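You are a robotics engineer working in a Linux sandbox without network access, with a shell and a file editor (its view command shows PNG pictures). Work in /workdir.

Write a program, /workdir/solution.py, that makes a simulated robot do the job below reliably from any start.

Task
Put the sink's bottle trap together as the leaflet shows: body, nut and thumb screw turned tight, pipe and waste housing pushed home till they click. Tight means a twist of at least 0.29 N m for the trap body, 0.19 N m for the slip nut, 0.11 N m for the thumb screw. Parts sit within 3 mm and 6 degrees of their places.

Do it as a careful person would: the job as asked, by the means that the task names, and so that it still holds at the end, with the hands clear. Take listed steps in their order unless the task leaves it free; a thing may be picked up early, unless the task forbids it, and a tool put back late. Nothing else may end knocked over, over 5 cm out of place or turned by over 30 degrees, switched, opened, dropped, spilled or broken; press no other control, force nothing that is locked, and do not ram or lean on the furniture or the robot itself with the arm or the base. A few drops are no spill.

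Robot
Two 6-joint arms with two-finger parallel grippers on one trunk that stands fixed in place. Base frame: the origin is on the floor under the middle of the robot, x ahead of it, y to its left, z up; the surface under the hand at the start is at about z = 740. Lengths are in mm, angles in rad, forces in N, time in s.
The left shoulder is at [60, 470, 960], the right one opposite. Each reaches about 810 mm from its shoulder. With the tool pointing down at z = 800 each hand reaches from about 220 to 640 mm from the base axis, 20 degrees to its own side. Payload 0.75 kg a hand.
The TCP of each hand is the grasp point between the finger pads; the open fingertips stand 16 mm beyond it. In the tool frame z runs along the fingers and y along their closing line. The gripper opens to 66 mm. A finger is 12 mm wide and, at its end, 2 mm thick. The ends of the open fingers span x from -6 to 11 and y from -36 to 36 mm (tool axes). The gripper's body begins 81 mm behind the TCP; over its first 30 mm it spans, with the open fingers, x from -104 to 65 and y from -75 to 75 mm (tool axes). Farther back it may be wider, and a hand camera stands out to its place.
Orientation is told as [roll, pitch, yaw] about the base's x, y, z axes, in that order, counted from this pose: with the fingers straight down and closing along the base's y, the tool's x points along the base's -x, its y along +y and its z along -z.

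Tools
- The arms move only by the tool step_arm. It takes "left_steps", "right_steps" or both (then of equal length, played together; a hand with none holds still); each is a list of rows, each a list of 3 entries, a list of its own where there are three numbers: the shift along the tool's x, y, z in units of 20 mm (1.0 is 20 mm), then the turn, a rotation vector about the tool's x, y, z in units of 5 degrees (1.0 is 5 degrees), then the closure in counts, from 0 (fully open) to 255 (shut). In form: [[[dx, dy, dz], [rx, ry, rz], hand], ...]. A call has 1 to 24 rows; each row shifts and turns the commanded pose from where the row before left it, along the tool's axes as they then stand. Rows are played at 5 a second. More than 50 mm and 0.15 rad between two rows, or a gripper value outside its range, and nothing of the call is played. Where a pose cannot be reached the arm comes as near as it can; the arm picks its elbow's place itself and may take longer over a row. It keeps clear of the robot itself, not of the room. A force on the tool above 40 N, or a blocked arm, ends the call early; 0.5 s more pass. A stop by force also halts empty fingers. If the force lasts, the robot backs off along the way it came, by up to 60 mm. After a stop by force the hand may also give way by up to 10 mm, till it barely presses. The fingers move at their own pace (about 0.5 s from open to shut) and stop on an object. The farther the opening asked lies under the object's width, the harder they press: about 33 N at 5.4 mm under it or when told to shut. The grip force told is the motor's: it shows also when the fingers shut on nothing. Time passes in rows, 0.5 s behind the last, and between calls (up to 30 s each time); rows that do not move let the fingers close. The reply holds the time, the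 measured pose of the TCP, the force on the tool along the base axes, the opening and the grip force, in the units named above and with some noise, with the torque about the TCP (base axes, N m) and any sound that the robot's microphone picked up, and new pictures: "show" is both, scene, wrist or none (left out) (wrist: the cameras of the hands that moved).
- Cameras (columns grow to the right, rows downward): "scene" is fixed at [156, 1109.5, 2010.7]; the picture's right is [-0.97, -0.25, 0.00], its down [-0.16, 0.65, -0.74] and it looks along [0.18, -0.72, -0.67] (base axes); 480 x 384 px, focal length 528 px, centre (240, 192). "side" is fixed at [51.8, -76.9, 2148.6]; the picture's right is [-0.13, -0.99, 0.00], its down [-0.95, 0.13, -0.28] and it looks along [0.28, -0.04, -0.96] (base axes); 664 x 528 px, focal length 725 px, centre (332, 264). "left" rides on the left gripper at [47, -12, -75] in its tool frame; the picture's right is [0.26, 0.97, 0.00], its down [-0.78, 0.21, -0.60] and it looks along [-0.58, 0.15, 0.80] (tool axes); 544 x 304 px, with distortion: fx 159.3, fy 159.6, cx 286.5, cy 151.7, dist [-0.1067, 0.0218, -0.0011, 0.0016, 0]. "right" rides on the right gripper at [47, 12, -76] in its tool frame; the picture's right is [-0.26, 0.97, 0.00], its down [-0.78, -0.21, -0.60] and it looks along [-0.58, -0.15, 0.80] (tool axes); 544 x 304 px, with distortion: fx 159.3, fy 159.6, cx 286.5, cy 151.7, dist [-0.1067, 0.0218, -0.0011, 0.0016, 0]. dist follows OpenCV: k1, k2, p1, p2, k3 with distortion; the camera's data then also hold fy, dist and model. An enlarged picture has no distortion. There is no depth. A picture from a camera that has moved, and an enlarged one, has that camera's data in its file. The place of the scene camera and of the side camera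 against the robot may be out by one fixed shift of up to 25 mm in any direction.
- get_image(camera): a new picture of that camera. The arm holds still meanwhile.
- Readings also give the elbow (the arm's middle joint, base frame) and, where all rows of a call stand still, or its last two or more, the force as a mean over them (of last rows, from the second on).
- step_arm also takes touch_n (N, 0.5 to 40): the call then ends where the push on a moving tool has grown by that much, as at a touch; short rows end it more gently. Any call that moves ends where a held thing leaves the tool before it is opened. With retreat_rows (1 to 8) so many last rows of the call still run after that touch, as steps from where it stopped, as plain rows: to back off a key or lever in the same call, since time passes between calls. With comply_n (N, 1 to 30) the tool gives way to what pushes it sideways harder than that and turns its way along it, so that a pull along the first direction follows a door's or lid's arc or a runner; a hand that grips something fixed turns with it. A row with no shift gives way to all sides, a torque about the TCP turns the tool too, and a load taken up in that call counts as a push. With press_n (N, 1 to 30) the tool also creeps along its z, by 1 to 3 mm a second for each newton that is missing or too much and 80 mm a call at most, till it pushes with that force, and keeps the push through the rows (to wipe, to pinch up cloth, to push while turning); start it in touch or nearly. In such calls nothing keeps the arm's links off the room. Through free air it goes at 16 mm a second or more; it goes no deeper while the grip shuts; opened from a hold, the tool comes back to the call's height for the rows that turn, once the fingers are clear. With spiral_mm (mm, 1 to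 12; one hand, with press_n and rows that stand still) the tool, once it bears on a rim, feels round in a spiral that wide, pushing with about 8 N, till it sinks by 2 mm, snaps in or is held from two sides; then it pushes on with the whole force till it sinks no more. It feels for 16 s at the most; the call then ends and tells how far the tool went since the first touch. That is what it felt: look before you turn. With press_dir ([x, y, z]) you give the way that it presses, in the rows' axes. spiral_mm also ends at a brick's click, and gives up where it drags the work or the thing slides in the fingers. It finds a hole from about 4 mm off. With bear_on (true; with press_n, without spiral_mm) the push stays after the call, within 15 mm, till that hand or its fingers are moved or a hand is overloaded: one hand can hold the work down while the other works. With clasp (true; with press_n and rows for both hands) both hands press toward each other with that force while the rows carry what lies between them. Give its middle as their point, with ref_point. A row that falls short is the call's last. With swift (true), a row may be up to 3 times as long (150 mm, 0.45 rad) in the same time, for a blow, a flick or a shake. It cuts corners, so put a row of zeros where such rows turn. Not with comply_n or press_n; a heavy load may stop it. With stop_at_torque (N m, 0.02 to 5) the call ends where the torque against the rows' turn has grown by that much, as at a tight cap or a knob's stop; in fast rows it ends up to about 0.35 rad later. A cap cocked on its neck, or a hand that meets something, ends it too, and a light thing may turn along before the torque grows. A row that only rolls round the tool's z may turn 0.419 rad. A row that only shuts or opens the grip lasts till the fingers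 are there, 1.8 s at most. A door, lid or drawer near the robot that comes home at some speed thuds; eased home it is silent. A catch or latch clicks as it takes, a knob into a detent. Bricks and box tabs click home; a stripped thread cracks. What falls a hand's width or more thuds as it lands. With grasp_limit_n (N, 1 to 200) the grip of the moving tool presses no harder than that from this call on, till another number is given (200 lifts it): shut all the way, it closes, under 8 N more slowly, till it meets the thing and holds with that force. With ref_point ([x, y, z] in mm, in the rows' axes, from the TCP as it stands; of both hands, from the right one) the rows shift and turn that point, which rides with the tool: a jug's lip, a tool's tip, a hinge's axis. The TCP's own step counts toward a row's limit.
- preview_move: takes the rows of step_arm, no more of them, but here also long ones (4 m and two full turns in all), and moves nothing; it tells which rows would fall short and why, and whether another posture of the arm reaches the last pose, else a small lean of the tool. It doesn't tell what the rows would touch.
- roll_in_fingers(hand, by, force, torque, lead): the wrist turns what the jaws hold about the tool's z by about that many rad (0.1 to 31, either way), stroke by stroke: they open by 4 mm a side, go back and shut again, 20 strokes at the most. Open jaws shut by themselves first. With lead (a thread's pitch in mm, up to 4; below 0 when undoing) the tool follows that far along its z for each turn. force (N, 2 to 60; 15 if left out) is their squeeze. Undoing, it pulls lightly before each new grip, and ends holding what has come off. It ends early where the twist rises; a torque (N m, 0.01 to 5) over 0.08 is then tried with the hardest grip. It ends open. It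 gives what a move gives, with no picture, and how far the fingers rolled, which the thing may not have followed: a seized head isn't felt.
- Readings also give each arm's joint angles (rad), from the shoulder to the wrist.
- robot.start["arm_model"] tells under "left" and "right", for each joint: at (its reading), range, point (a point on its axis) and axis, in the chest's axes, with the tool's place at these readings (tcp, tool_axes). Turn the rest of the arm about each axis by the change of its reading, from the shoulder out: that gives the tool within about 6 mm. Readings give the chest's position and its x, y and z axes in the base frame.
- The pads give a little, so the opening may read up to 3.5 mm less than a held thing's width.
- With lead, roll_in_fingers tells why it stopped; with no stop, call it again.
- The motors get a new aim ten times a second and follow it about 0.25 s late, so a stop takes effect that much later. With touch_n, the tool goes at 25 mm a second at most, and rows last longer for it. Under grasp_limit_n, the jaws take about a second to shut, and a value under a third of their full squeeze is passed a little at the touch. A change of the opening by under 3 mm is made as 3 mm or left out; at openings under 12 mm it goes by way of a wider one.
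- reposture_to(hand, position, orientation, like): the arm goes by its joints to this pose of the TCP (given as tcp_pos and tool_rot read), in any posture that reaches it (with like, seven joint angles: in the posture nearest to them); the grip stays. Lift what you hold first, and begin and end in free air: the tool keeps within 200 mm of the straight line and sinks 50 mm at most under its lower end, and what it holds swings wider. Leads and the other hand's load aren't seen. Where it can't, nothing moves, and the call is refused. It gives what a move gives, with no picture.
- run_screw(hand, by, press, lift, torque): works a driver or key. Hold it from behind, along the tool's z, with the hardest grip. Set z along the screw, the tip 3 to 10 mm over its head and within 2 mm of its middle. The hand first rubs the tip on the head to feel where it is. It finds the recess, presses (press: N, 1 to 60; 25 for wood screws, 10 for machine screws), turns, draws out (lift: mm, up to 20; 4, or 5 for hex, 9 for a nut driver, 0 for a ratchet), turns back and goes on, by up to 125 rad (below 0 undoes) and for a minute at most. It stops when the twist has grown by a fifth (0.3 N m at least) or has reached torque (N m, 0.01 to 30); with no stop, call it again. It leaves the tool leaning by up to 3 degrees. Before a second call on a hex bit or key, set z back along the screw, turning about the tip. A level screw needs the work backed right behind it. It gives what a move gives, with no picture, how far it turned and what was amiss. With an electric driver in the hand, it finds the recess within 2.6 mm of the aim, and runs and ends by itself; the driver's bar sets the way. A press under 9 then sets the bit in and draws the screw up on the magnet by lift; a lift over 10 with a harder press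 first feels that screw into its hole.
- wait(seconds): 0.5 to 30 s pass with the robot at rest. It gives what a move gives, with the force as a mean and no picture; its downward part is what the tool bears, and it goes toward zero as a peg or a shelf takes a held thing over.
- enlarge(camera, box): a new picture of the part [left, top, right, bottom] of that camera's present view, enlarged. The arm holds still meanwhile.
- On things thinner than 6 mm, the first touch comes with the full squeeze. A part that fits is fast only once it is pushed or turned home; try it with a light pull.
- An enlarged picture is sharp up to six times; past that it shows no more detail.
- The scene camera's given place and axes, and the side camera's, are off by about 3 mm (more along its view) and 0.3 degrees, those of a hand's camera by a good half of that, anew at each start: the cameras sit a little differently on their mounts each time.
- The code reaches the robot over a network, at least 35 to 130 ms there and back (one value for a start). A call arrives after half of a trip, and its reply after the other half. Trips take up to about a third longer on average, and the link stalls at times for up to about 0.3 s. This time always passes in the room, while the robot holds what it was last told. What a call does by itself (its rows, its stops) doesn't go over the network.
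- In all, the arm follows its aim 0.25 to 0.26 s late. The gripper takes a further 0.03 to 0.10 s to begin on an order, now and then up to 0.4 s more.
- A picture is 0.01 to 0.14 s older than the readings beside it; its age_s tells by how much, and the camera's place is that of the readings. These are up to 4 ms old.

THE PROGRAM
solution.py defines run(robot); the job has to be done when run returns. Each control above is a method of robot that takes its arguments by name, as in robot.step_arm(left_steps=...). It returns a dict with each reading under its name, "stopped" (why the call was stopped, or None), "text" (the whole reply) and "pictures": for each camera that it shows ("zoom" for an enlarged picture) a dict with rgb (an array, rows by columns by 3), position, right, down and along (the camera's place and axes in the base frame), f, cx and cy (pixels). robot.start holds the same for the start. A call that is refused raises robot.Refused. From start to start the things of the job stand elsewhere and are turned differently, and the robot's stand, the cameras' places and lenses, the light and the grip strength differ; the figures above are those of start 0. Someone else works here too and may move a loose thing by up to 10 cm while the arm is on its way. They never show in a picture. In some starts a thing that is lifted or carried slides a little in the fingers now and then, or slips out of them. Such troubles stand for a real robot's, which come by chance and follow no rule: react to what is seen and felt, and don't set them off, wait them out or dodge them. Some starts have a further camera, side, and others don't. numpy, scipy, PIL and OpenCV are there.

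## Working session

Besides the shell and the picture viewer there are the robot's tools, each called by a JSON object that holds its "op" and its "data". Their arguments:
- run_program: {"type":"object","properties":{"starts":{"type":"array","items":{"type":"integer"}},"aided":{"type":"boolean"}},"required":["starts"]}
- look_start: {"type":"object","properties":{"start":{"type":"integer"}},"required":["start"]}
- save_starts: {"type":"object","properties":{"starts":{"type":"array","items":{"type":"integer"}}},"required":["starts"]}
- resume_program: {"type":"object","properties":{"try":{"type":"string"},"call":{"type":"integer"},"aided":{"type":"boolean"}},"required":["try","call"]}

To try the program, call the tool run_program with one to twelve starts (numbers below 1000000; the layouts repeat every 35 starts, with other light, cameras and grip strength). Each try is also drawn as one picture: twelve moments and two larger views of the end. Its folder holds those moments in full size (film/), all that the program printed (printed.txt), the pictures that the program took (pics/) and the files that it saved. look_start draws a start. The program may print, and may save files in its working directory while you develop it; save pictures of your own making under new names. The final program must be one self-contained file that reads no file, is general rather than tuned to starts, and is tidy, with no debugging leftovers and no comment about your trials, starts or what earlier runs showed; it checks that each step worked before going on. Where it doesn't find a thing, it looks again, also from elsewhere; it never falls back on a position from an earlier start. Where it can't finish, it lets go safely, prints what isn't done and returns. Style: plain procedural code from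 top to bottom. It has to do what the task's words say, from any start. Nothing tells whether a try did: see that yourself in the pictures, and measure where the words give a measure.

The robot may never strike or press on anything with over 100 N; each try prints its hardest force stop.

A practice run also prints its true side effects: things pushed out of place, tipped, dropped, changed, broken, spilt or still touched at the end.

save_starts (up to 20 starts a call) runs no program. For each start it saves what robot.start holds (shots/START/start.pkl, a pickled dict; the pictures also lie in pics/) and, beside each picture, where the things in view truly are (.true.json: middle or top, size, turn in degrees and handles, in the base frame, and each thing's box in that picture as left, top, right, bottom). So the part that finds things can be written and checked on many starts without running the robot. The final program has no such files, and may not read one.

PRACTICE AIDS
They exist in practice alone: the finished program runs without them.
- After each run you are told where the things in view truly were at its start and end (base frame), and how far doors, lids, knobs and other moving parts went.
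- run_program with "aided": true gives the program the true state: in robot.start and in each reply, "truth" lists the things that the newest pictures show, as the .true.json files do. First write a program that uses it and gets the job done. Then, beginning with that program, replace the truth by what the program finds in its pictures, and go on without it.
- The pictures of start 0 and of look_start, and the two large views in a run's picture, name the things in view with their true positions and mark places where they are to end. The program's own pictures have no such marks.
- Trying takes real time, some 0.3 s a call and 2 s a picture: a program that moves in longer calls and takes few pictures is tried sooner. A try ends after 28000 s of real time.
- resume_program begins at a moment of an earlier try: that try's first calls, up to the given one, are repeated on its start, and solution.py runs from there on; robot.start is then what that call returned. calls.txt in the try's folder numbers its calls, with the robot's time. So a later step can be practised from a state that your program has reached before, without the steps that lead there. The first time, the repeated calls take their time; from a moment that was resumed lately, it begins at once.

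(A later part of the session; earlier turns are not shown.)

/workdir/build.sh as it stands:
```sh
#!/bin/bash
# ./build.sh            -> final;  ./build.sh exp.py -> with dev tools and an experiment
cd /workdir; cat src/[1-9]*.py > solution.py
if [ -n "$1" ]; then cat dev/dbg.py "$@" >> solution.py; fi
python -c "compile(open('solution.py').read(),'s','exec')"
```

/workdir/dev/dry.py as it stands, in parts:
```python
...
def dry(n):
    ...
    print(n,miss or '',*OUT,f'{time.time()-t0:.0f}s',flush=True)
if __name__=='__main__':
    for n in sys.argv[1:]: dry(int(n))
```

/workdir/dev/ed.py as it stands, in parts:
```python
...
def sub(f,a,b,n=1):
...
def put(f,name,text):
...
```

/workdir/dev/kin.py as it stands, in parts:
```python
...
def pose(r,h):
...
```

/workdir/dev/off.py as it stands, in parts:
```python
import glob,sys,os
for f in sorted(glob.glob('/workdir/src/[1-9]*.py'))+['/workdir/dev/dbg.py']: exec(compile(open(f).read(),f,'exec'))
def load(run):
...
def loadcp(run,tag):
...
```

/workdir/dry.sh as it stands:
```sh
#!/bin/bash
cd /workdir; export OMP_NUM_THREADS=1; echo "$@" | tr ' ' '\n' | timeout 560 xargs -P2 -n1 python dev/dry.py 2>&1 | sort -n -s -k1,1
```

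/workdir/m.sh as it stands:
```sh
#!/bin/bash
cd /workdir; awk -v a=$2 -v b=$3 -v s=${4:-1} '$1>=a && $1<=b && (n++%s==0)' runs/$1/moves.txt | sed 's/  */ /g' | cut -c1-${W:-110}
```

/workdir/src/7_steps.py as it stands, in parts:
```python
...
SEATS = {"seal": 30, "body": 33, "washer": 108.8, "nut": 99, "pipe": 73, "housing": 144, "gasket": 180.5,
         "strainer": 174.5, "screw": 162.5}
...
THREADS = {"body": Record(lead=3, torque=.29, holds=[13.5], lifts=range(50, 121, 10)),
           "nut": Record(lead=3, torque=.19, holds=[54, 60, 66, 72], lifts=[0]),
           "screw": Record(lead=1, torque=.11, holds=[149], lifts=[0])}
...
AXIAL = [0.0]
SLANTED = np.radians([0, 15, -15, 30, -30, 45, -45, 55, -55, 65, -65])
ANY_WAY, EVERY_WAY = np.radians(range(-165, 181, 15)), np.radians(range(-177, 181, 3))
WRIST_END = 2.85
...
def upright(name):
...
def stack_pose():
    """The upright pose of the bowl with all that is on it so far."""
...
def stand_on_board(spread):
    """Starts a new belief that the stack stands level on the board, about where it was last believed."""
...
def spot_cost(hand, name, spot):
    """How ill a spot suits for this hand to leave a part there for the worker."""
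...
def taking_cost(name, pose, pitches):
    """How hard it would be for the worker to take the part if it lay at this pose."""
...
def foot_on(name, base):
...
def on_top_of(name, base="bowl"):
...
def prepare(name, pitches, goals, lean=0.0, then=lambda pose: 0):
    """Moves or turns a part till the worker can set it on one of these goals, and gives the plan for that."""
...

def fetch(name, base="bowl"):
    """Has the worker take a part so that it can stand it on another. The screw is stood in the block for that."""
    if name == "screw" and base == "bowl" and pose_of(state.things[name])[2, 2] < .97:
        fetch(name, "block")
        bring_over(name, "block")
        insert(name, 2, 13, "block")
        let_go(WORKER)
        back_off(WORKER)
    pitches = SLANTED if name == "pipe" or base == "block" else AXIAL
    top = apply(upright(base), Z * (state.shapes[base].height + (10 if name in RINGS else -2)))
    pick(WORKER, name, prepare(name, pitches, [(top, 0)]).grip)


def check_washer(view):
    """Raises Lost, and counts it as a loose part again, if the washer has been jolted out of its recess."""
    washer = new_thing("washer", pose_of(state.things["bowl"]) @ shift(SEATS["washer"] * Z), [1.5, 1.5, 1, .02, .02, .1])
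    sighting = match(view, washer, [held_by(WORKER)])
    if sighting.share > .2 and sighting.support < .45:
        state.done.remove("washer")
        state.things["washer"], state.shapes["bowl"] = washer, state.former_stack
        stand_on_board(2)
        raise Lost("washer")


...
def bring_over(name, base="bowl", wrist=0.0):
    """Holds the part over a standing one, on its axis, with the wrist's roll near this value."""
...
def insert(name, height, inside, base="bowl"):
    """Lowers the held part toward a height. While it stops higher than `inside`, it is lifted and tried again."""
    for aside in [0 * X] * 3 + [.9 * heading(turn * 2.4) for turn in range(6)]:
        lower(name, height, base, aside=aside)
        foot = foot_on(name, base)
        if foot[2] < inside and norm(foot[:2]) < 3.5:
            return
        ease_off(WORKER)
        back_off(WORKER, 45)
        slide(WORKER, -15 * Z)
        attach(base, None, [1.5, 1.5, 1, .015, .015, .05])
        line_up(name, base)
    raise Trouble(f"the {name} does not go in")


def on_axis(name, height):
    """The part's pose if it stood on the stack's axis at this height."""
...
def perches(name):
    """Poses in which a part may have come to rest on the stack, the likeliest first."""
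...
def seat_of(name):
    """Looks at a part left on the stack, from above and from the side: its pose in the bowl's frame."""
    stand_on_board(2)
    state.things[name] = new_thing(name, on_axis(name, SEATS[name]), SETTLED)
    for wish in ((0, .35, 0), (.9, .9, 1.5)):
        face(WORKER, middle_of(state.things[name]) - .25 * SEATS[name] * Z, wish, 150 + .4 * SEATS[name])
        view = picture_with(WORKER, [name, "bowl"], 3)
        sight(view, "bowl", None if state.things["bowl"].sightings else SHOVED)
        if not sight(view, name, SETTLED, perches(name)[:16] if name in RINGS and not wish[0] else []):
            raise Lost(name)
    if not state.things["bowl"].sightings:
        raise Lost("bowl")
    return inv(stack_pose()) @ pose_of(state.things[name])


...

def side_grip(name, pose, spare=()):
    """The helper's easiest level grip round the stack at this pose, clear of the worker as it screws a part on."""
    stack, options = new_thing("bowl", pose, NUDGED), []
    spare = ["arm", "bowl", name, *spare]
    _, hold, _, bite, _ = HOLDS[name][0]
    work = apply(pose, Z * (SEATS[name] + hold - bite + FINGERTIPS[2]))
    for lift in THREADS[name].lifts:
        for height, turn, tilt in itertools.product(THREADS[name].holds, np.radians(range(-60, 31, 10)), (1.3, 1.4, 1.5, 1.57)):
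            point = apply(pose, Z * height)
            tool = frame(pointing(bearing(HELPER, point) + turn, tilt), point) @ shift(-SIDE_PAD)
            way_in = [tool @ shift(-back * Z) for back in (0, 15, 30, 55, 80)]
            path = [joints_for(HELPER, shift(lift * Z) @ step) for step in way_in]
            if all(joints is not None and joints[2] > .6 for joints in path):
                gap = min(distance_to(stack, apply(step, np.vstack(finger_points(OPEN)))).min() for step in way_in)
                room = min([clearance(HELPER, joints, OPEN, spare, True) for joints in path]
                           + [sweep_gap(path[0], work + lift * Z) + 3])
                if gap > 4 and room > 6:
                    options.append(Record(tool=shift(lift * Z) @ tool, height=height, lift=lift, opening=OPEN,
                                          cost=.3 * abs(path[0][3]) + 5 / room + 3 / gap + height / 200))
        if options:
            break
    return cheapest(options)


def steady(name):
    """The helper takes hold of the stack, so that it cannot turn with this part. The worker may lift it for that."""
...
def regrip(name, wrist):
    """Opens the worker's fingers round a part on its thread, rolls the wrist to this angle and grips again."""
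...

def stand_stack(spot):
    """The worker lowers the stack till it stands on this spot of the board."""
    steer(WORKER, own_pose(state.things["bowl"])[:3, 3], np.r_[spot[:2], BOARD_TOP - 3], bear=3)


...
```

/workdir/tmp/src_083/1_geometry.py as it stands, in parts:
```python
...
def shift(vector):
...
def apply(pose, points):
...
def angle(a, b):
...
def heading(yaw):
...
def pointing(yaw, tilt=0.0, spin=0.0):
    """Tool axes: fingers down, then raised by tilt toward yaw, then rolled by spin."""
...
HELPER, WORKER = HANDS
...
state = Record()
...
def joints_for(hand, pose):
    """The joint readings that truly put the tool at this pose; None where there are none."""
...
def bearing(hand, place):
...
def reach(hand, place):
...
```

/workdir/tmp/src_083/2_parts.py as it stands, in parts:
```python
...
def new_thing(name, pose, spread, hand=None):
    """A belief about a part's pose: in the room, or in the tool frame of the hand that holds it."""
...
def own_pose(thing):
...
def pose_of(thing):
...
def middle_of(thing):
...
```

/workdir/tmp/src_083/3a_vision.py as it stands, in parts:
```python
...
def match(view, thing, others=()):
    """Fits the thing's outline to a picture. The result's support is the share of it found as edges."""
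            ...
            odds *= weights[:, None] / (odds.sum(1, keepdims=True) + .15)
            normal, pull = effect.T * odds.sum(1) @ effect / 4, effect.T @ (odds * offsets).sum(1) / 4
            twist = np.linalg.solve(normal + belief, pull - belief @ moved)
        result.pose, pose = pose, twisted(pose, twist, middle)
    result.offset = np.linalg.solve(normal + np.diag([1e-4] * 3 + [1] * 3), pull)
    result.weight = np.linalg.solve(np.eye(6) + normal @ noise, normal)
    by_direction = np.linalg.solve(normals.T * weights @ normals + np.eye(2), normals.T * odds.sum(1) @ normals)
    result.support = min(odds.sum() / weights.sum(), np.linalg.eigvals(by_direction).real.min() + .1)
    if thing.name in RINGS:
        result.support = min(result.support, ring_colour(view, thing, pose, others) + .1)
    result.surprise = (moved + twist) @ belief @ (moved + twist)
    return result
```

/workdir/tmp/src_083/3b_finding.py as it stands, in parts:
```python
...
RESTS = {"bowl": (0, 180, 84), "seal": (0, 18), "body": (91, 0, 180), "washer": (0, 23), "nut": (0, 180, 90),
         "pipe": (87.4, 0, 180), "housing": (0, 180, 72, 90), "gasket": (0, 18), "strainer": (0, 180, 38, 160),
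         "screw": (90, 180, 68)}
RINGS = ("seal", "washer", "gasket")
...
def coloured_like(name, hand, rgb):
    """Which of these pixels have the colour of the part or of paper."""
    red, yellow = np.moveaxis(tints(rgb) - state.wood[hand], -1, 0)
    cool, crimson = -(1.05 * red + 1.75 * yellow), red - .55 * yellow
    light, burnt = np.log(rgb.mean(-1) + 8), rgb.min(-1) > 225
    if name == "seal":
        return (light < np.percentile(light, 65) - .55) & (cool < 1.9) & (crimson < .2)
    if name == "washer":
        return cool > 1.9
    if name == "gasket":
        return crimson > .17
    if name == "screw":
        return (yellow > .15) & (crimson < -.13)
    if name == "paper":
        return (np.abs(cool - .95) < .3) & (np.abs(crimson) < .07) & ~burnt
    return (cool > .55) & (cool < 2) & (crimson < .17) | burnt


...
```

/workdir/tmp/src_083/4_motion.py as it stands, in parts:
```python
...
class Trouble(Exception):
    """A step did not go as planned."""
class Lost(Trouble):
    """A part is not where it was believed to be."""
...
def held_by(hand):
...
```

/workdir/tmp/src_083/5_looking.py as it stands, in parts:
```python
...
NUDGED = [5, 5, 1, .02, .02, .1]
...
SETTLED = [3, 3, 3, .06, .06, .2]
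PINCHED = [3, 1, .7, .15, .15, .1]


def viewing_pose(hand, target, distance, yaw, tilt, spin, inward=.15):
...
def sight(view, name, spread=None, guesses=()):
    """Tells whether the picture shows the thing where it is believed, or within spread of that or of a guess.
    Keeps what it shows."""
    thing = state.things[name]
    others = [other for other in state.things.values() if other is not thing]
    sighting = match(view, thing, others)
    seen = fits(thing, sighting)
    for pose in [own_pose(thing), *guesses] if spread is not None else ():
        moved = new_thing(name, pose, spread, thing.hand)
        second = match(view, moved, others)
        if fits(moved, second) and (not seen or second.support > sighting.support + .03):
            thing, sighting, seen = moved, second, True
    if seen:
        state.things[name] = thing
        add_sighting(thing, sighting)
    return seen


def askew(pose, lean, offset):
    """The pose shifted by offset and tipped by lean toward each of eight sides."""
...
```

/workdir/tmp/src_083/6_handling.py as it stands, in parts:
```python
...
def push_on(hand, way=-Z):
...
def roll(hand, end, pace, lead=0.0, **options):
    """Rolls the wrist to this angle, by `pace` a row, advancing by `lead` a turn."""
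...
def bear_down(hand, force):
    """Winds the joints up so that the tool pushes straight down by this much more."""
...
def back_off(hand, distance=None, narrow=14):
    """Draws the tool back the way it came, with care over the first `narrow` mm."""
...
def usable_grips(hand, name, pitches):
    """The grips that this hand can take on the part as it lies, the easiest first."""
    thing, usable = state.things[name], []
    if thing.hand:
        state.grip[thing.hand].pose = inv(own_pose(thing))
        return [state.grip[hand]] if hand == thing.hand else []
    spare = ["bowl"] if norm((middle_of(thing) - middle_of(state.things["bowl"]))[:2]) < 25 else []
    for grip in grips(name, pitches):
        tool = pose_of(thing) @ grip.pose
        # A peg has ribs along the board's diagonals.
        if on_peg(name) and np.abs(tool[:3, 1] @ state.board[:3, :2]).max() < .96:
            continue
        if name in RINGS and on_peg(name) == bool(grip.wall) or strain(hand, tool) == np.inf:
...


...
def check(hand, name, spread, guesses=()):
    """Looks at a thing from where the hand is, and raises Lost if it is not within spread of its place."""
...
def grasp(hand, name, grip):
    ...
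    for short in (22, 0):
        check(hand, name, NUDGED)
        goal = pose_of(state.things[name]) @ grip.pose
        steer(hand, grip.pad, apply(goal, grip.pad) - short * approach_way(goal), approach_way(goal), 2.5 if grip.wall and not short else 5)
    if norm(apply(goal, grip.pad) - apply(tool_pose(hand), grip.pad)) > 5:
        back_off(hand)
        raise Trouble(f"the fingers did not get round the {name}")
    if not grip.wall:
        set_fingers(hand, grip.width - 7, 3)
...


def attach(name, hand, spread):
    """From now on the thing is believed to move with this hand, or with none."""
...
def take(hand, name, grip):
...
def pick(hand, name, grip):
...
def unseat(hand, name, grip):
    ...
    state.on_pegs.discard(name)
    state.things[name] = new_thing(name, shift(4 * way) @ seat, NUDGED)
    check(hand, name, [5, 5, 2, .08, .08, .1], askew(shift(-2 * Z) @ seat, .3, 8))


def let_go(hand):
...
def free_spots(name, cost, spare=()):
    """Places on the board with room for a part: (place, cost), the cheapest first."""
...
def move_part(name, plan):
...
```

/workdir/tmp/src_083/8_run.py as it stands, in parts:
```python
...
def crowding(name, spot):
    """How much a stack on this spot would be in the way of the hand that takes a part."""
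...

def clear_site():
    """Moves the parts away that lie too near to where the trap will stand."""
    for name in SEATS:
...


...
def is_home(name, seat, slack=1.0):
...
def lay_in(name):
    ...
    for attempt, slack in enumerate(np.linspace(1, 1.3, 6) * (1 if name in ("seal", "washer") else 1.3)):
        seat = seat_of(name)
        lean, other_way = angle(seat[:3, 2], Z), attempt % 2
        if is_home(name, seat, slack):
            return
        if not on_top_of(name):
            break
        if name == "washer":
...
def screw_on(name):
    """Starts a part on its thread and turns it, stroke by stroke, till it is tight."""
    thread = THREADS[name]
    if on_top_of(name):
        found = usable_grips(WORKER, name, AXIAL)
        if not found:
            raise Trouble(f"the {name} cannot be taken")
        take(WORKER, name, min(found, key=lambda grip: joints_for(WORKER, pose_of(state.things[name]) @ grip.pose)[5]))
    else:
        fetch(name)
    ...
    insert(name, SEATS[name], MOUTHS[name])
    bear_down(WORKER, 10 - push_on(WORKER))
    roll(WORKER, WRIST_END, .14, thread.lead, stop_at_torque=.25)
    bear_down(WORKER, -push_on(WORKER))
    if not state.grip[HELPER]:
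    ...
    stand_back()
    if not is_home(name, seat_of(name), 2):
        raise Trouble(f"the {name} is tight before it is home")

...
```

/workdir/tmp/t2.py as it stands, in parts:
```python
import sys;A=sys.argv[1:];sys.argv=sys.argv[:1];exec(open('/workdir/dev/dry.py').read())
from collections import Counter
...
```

```bash
cd /workdir; f(){ grep -B$3 -A$4 "^#$2 TROUBLE" runs/083_start$1/o.txt | grep -v "checkpoint\|back_off" | tr -s ' ' | cut -c1-150; echo; }; f 34 500 4 9; f 41 1212 6 8; f 36 1262 5 3; f 37 192 4 5; grep -A2 "!!.*force" runs/083_start39/o.txt | cut -c1-220
```

```text
#498 r sight ok s0.72 h0.89 x2 s0.72 h0.89 x2 bowl at [ 354.6 -160.3 751.8] tilt 0.5
#498 r sight ok new s0.80 h0.73 x0 s0.83 h0.20 x11 seal at [ 353.9 -159.6 776.9] tilt 16.4
#500 r sight ok s0.77 h0.98 x4 bowl at [ 354.1 -160.4 752.1] tilt 0.4
#500 r sight FAIL s0.00 h0.06 x0 s0.80 h0.15 x3 seal at [ 353.8 -159.7 776.9] tilt 16.4
#500 TROUBLE the seal is not where it was lay_in>seat_of
#503 r sight ok s0.75 h0.99 x3 s0.75 h0.99 x12 bowl at [ 353.9 -160.4 752.1] tilt 0.3
#505 r sight ok s0.76 h0.98 x1 bowl at [ 353.9 -160.4 752.2] tilt 0.3
#507 r sight ok s0.78 h0.73 x42 s0.78 h0.75 x53 seal at [ 353.5 -161. 781.3] tilt 4.9
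#509 r sight ok s0.79 h0.61 x5 seal at [ 353.3 -161. 781.7] tilt 2.6
#511 r sight ok s0.76 h0.91 x0 s0.76 h0.91 x0 bowl at [ 353.6 -160.3 752.2] tilt 0.1
#511 r sight ok s0.79 h0.73 x0 s0.80 h0.74 x28 seal at [ 353.6 -160.8 781.4] tilt 0.5
#513 r sight ok s0.79 h0.92 x5 bowl at [ 353.8 -160.1 752.4] tilt 0.1
#513 r sight ok s0.80 h0.46 x4 s0.80 h0.45 x0 seal at [ 353.7 -160.7 781.8] tilt 0.3

 width 30.7 29.8
#1186 r sight ok s0.81 h0.85 x1 s0.81 h0.85 x0 pipe at [ 399.6 -188.1 911.1] tilt 0.3 in hand [-39.5 -0.1 27.3] axis [ 52.1 0.1 -23.8]
#1186 r sight ok s0.73 h0.56 x1 s0.73 h0.57 x1 bowl at [ 398.9 -189.2 752. ] tilt 0.3
#1201 r steer 15 steps ok rad -0.1 tan 0.0 z -0.5 F [1.4, -0.5, 2.6] reach 441
#1212 r sight ok s0.78 h0.80 x1 s0.78 h0.80 x1 bowl at [ 400.5 -187.9 752.5] tilt 0.0
#1212 r sight FAIL s0.60 h0.67 x2 s0.60 h0.67 x2 pipe at [ 398.9 -189.2 825. ] tilt 0.0
#1212 TROUBLE the pipe is not where it was push_home>seat_of
#1215 r sight ok s0.80 h0.95 x4 s0.80 h0.95 x14 bowl at [ 400.5 -187.9 752. ] tilt 0.1
#1217 r sight ok s0.79 h0.95 x3 bowl at [ 400.5 -188. 752.4] tilt 0.0
#1219 r sight ok s0.43 h0.73 x12 s0.80 h0.73 x16 pipe at [ 400.4 -188.6 826. ] tilt 0.3
#1221 r sight ok s0.79 h0.71 x0 pipe at [ 400.4 -188.6 826.2] tilt 0.3
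#1223 r sight ok s0.78 h0.80 x1 s0.78 h0.80 x1 bowl at [ 400.6 -188. 752.6] tilt 0.0
#1223 r sight ok s0.78 h0.72 x0 s0.78 h0.72 x0 pipe at [ 400.7 -188.2 826. ] tilt 0.1
#1225 r sight ok s0.79 h0.95 x1 bowl at [ 400.5 -188.1 752.4] tilt 0.1

#1241 r sight ok s0.82 h0.73 x1 s0.82 h0.73 x0 gasket at [274. -43.7 751.6] tilt 0.8
#1251 r steer 10 steps HIT rad -0.5 tan -0.3 z 1.9 F [-1.5, 0.7, 5.6] reach 502
#1260 r sight FAIL s0.13 h0.54 x3 s0.13 h0.54 x3 gasket at [272.4 -48.2 812.2] tilt 0.8 in hand [ 1.2 -25.4 16.7] axis [ 0. 0.4 -57.3]
#1261 r sight FAIL s0.13 h0.55 x3 s0.13 h0.52 x1 gasket at [272.4 -48.2 812.2] tilt 0.8 in hand [ 1.2 -25.4 16.7] axis [ 0. 0.4 -57.3]
#1262 r sight FAIL s0.13 h0.54 x4 s0.12 h0.72 x18 gasket at [272.4 -48.2 812.2] tilt 0.8 in hand [ 1.2 -25.4 16.7] axis [ 0. 0.4 -57.3]
#1262 TROUBLE the gasket is not where it was lay_in>put_on>fetch>pick>check_held>check
#1267 r sight FAIL s0.12 h1.00 x9 s0.26 h0.98 x1 gasket at [273.2 -47.6 752.4] tilt 0.8
#1269 r sight FAIL s0.12 h1.00 x7 s0.25 h0.96 x2 gasket at [273.2 -47.6 752.4] tilt 0.8

#170 r sight ok s0.71 h0.77 x22 s0.72 h0.76 x19 gasket at [ 399.7 -202.1 760.9] tilt 5.4
#178 r steer 8 steps ok rad -0.6 tan -0.2 z -0.0 F [0.2, 0.2, 2.7] reach 429
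#179 r sight ok s0.74 h0.71 x23 s0.74 h0.71 x19 gasket at [ 399.6 -202.1 760.4] tilt 7.4
#184 r steer 5 steps HIT rad 0.6 tan 0.1 z 5.3 F [0.3, -1.1, 7.0] reach 429
#192 TROUBLE the fingers did not get round the gasket place_bowl>clear_site>move_part>pick>take>grasp
#193 PICK gasket right w 6.5 wall 25.25 tilt 6 slant 0.05 cost 0.29
#197 r sight ok new s0.75 h0.81 x31 s0.76 h0.81 x23 gasket at [ 400.2 -202.6 760.1] tilt 12.1
#207 r steer 10 steps ok rad -1.1 tan 0.3 z 0.3 F [0.3, -0.1, 2.6] reach 442
#208 r sight ok s0.78 h0.74 x8 s0.77 h0.74 x6 gasket at [ 400.2 -202.6 760.3] tilt 14.1

   !! 606 stopped in row 1 (right hand): the force on the tool passed its limit at 40 N (the readings are from after the stop)
#614 back_off rad [ 0.3 -0.6  0.2 -0.4  0.8  3.7  1.1 -4.3] tan 0.2
#615 r sight ok s0.82 h0.55 x2 s0.82 h0.55 x2 washer at [307.6 -33.6 814.2] tilt 4.0 in hand [  4.  -18.5  18.6] axis [ -0.7   3.5 -57.2]
```

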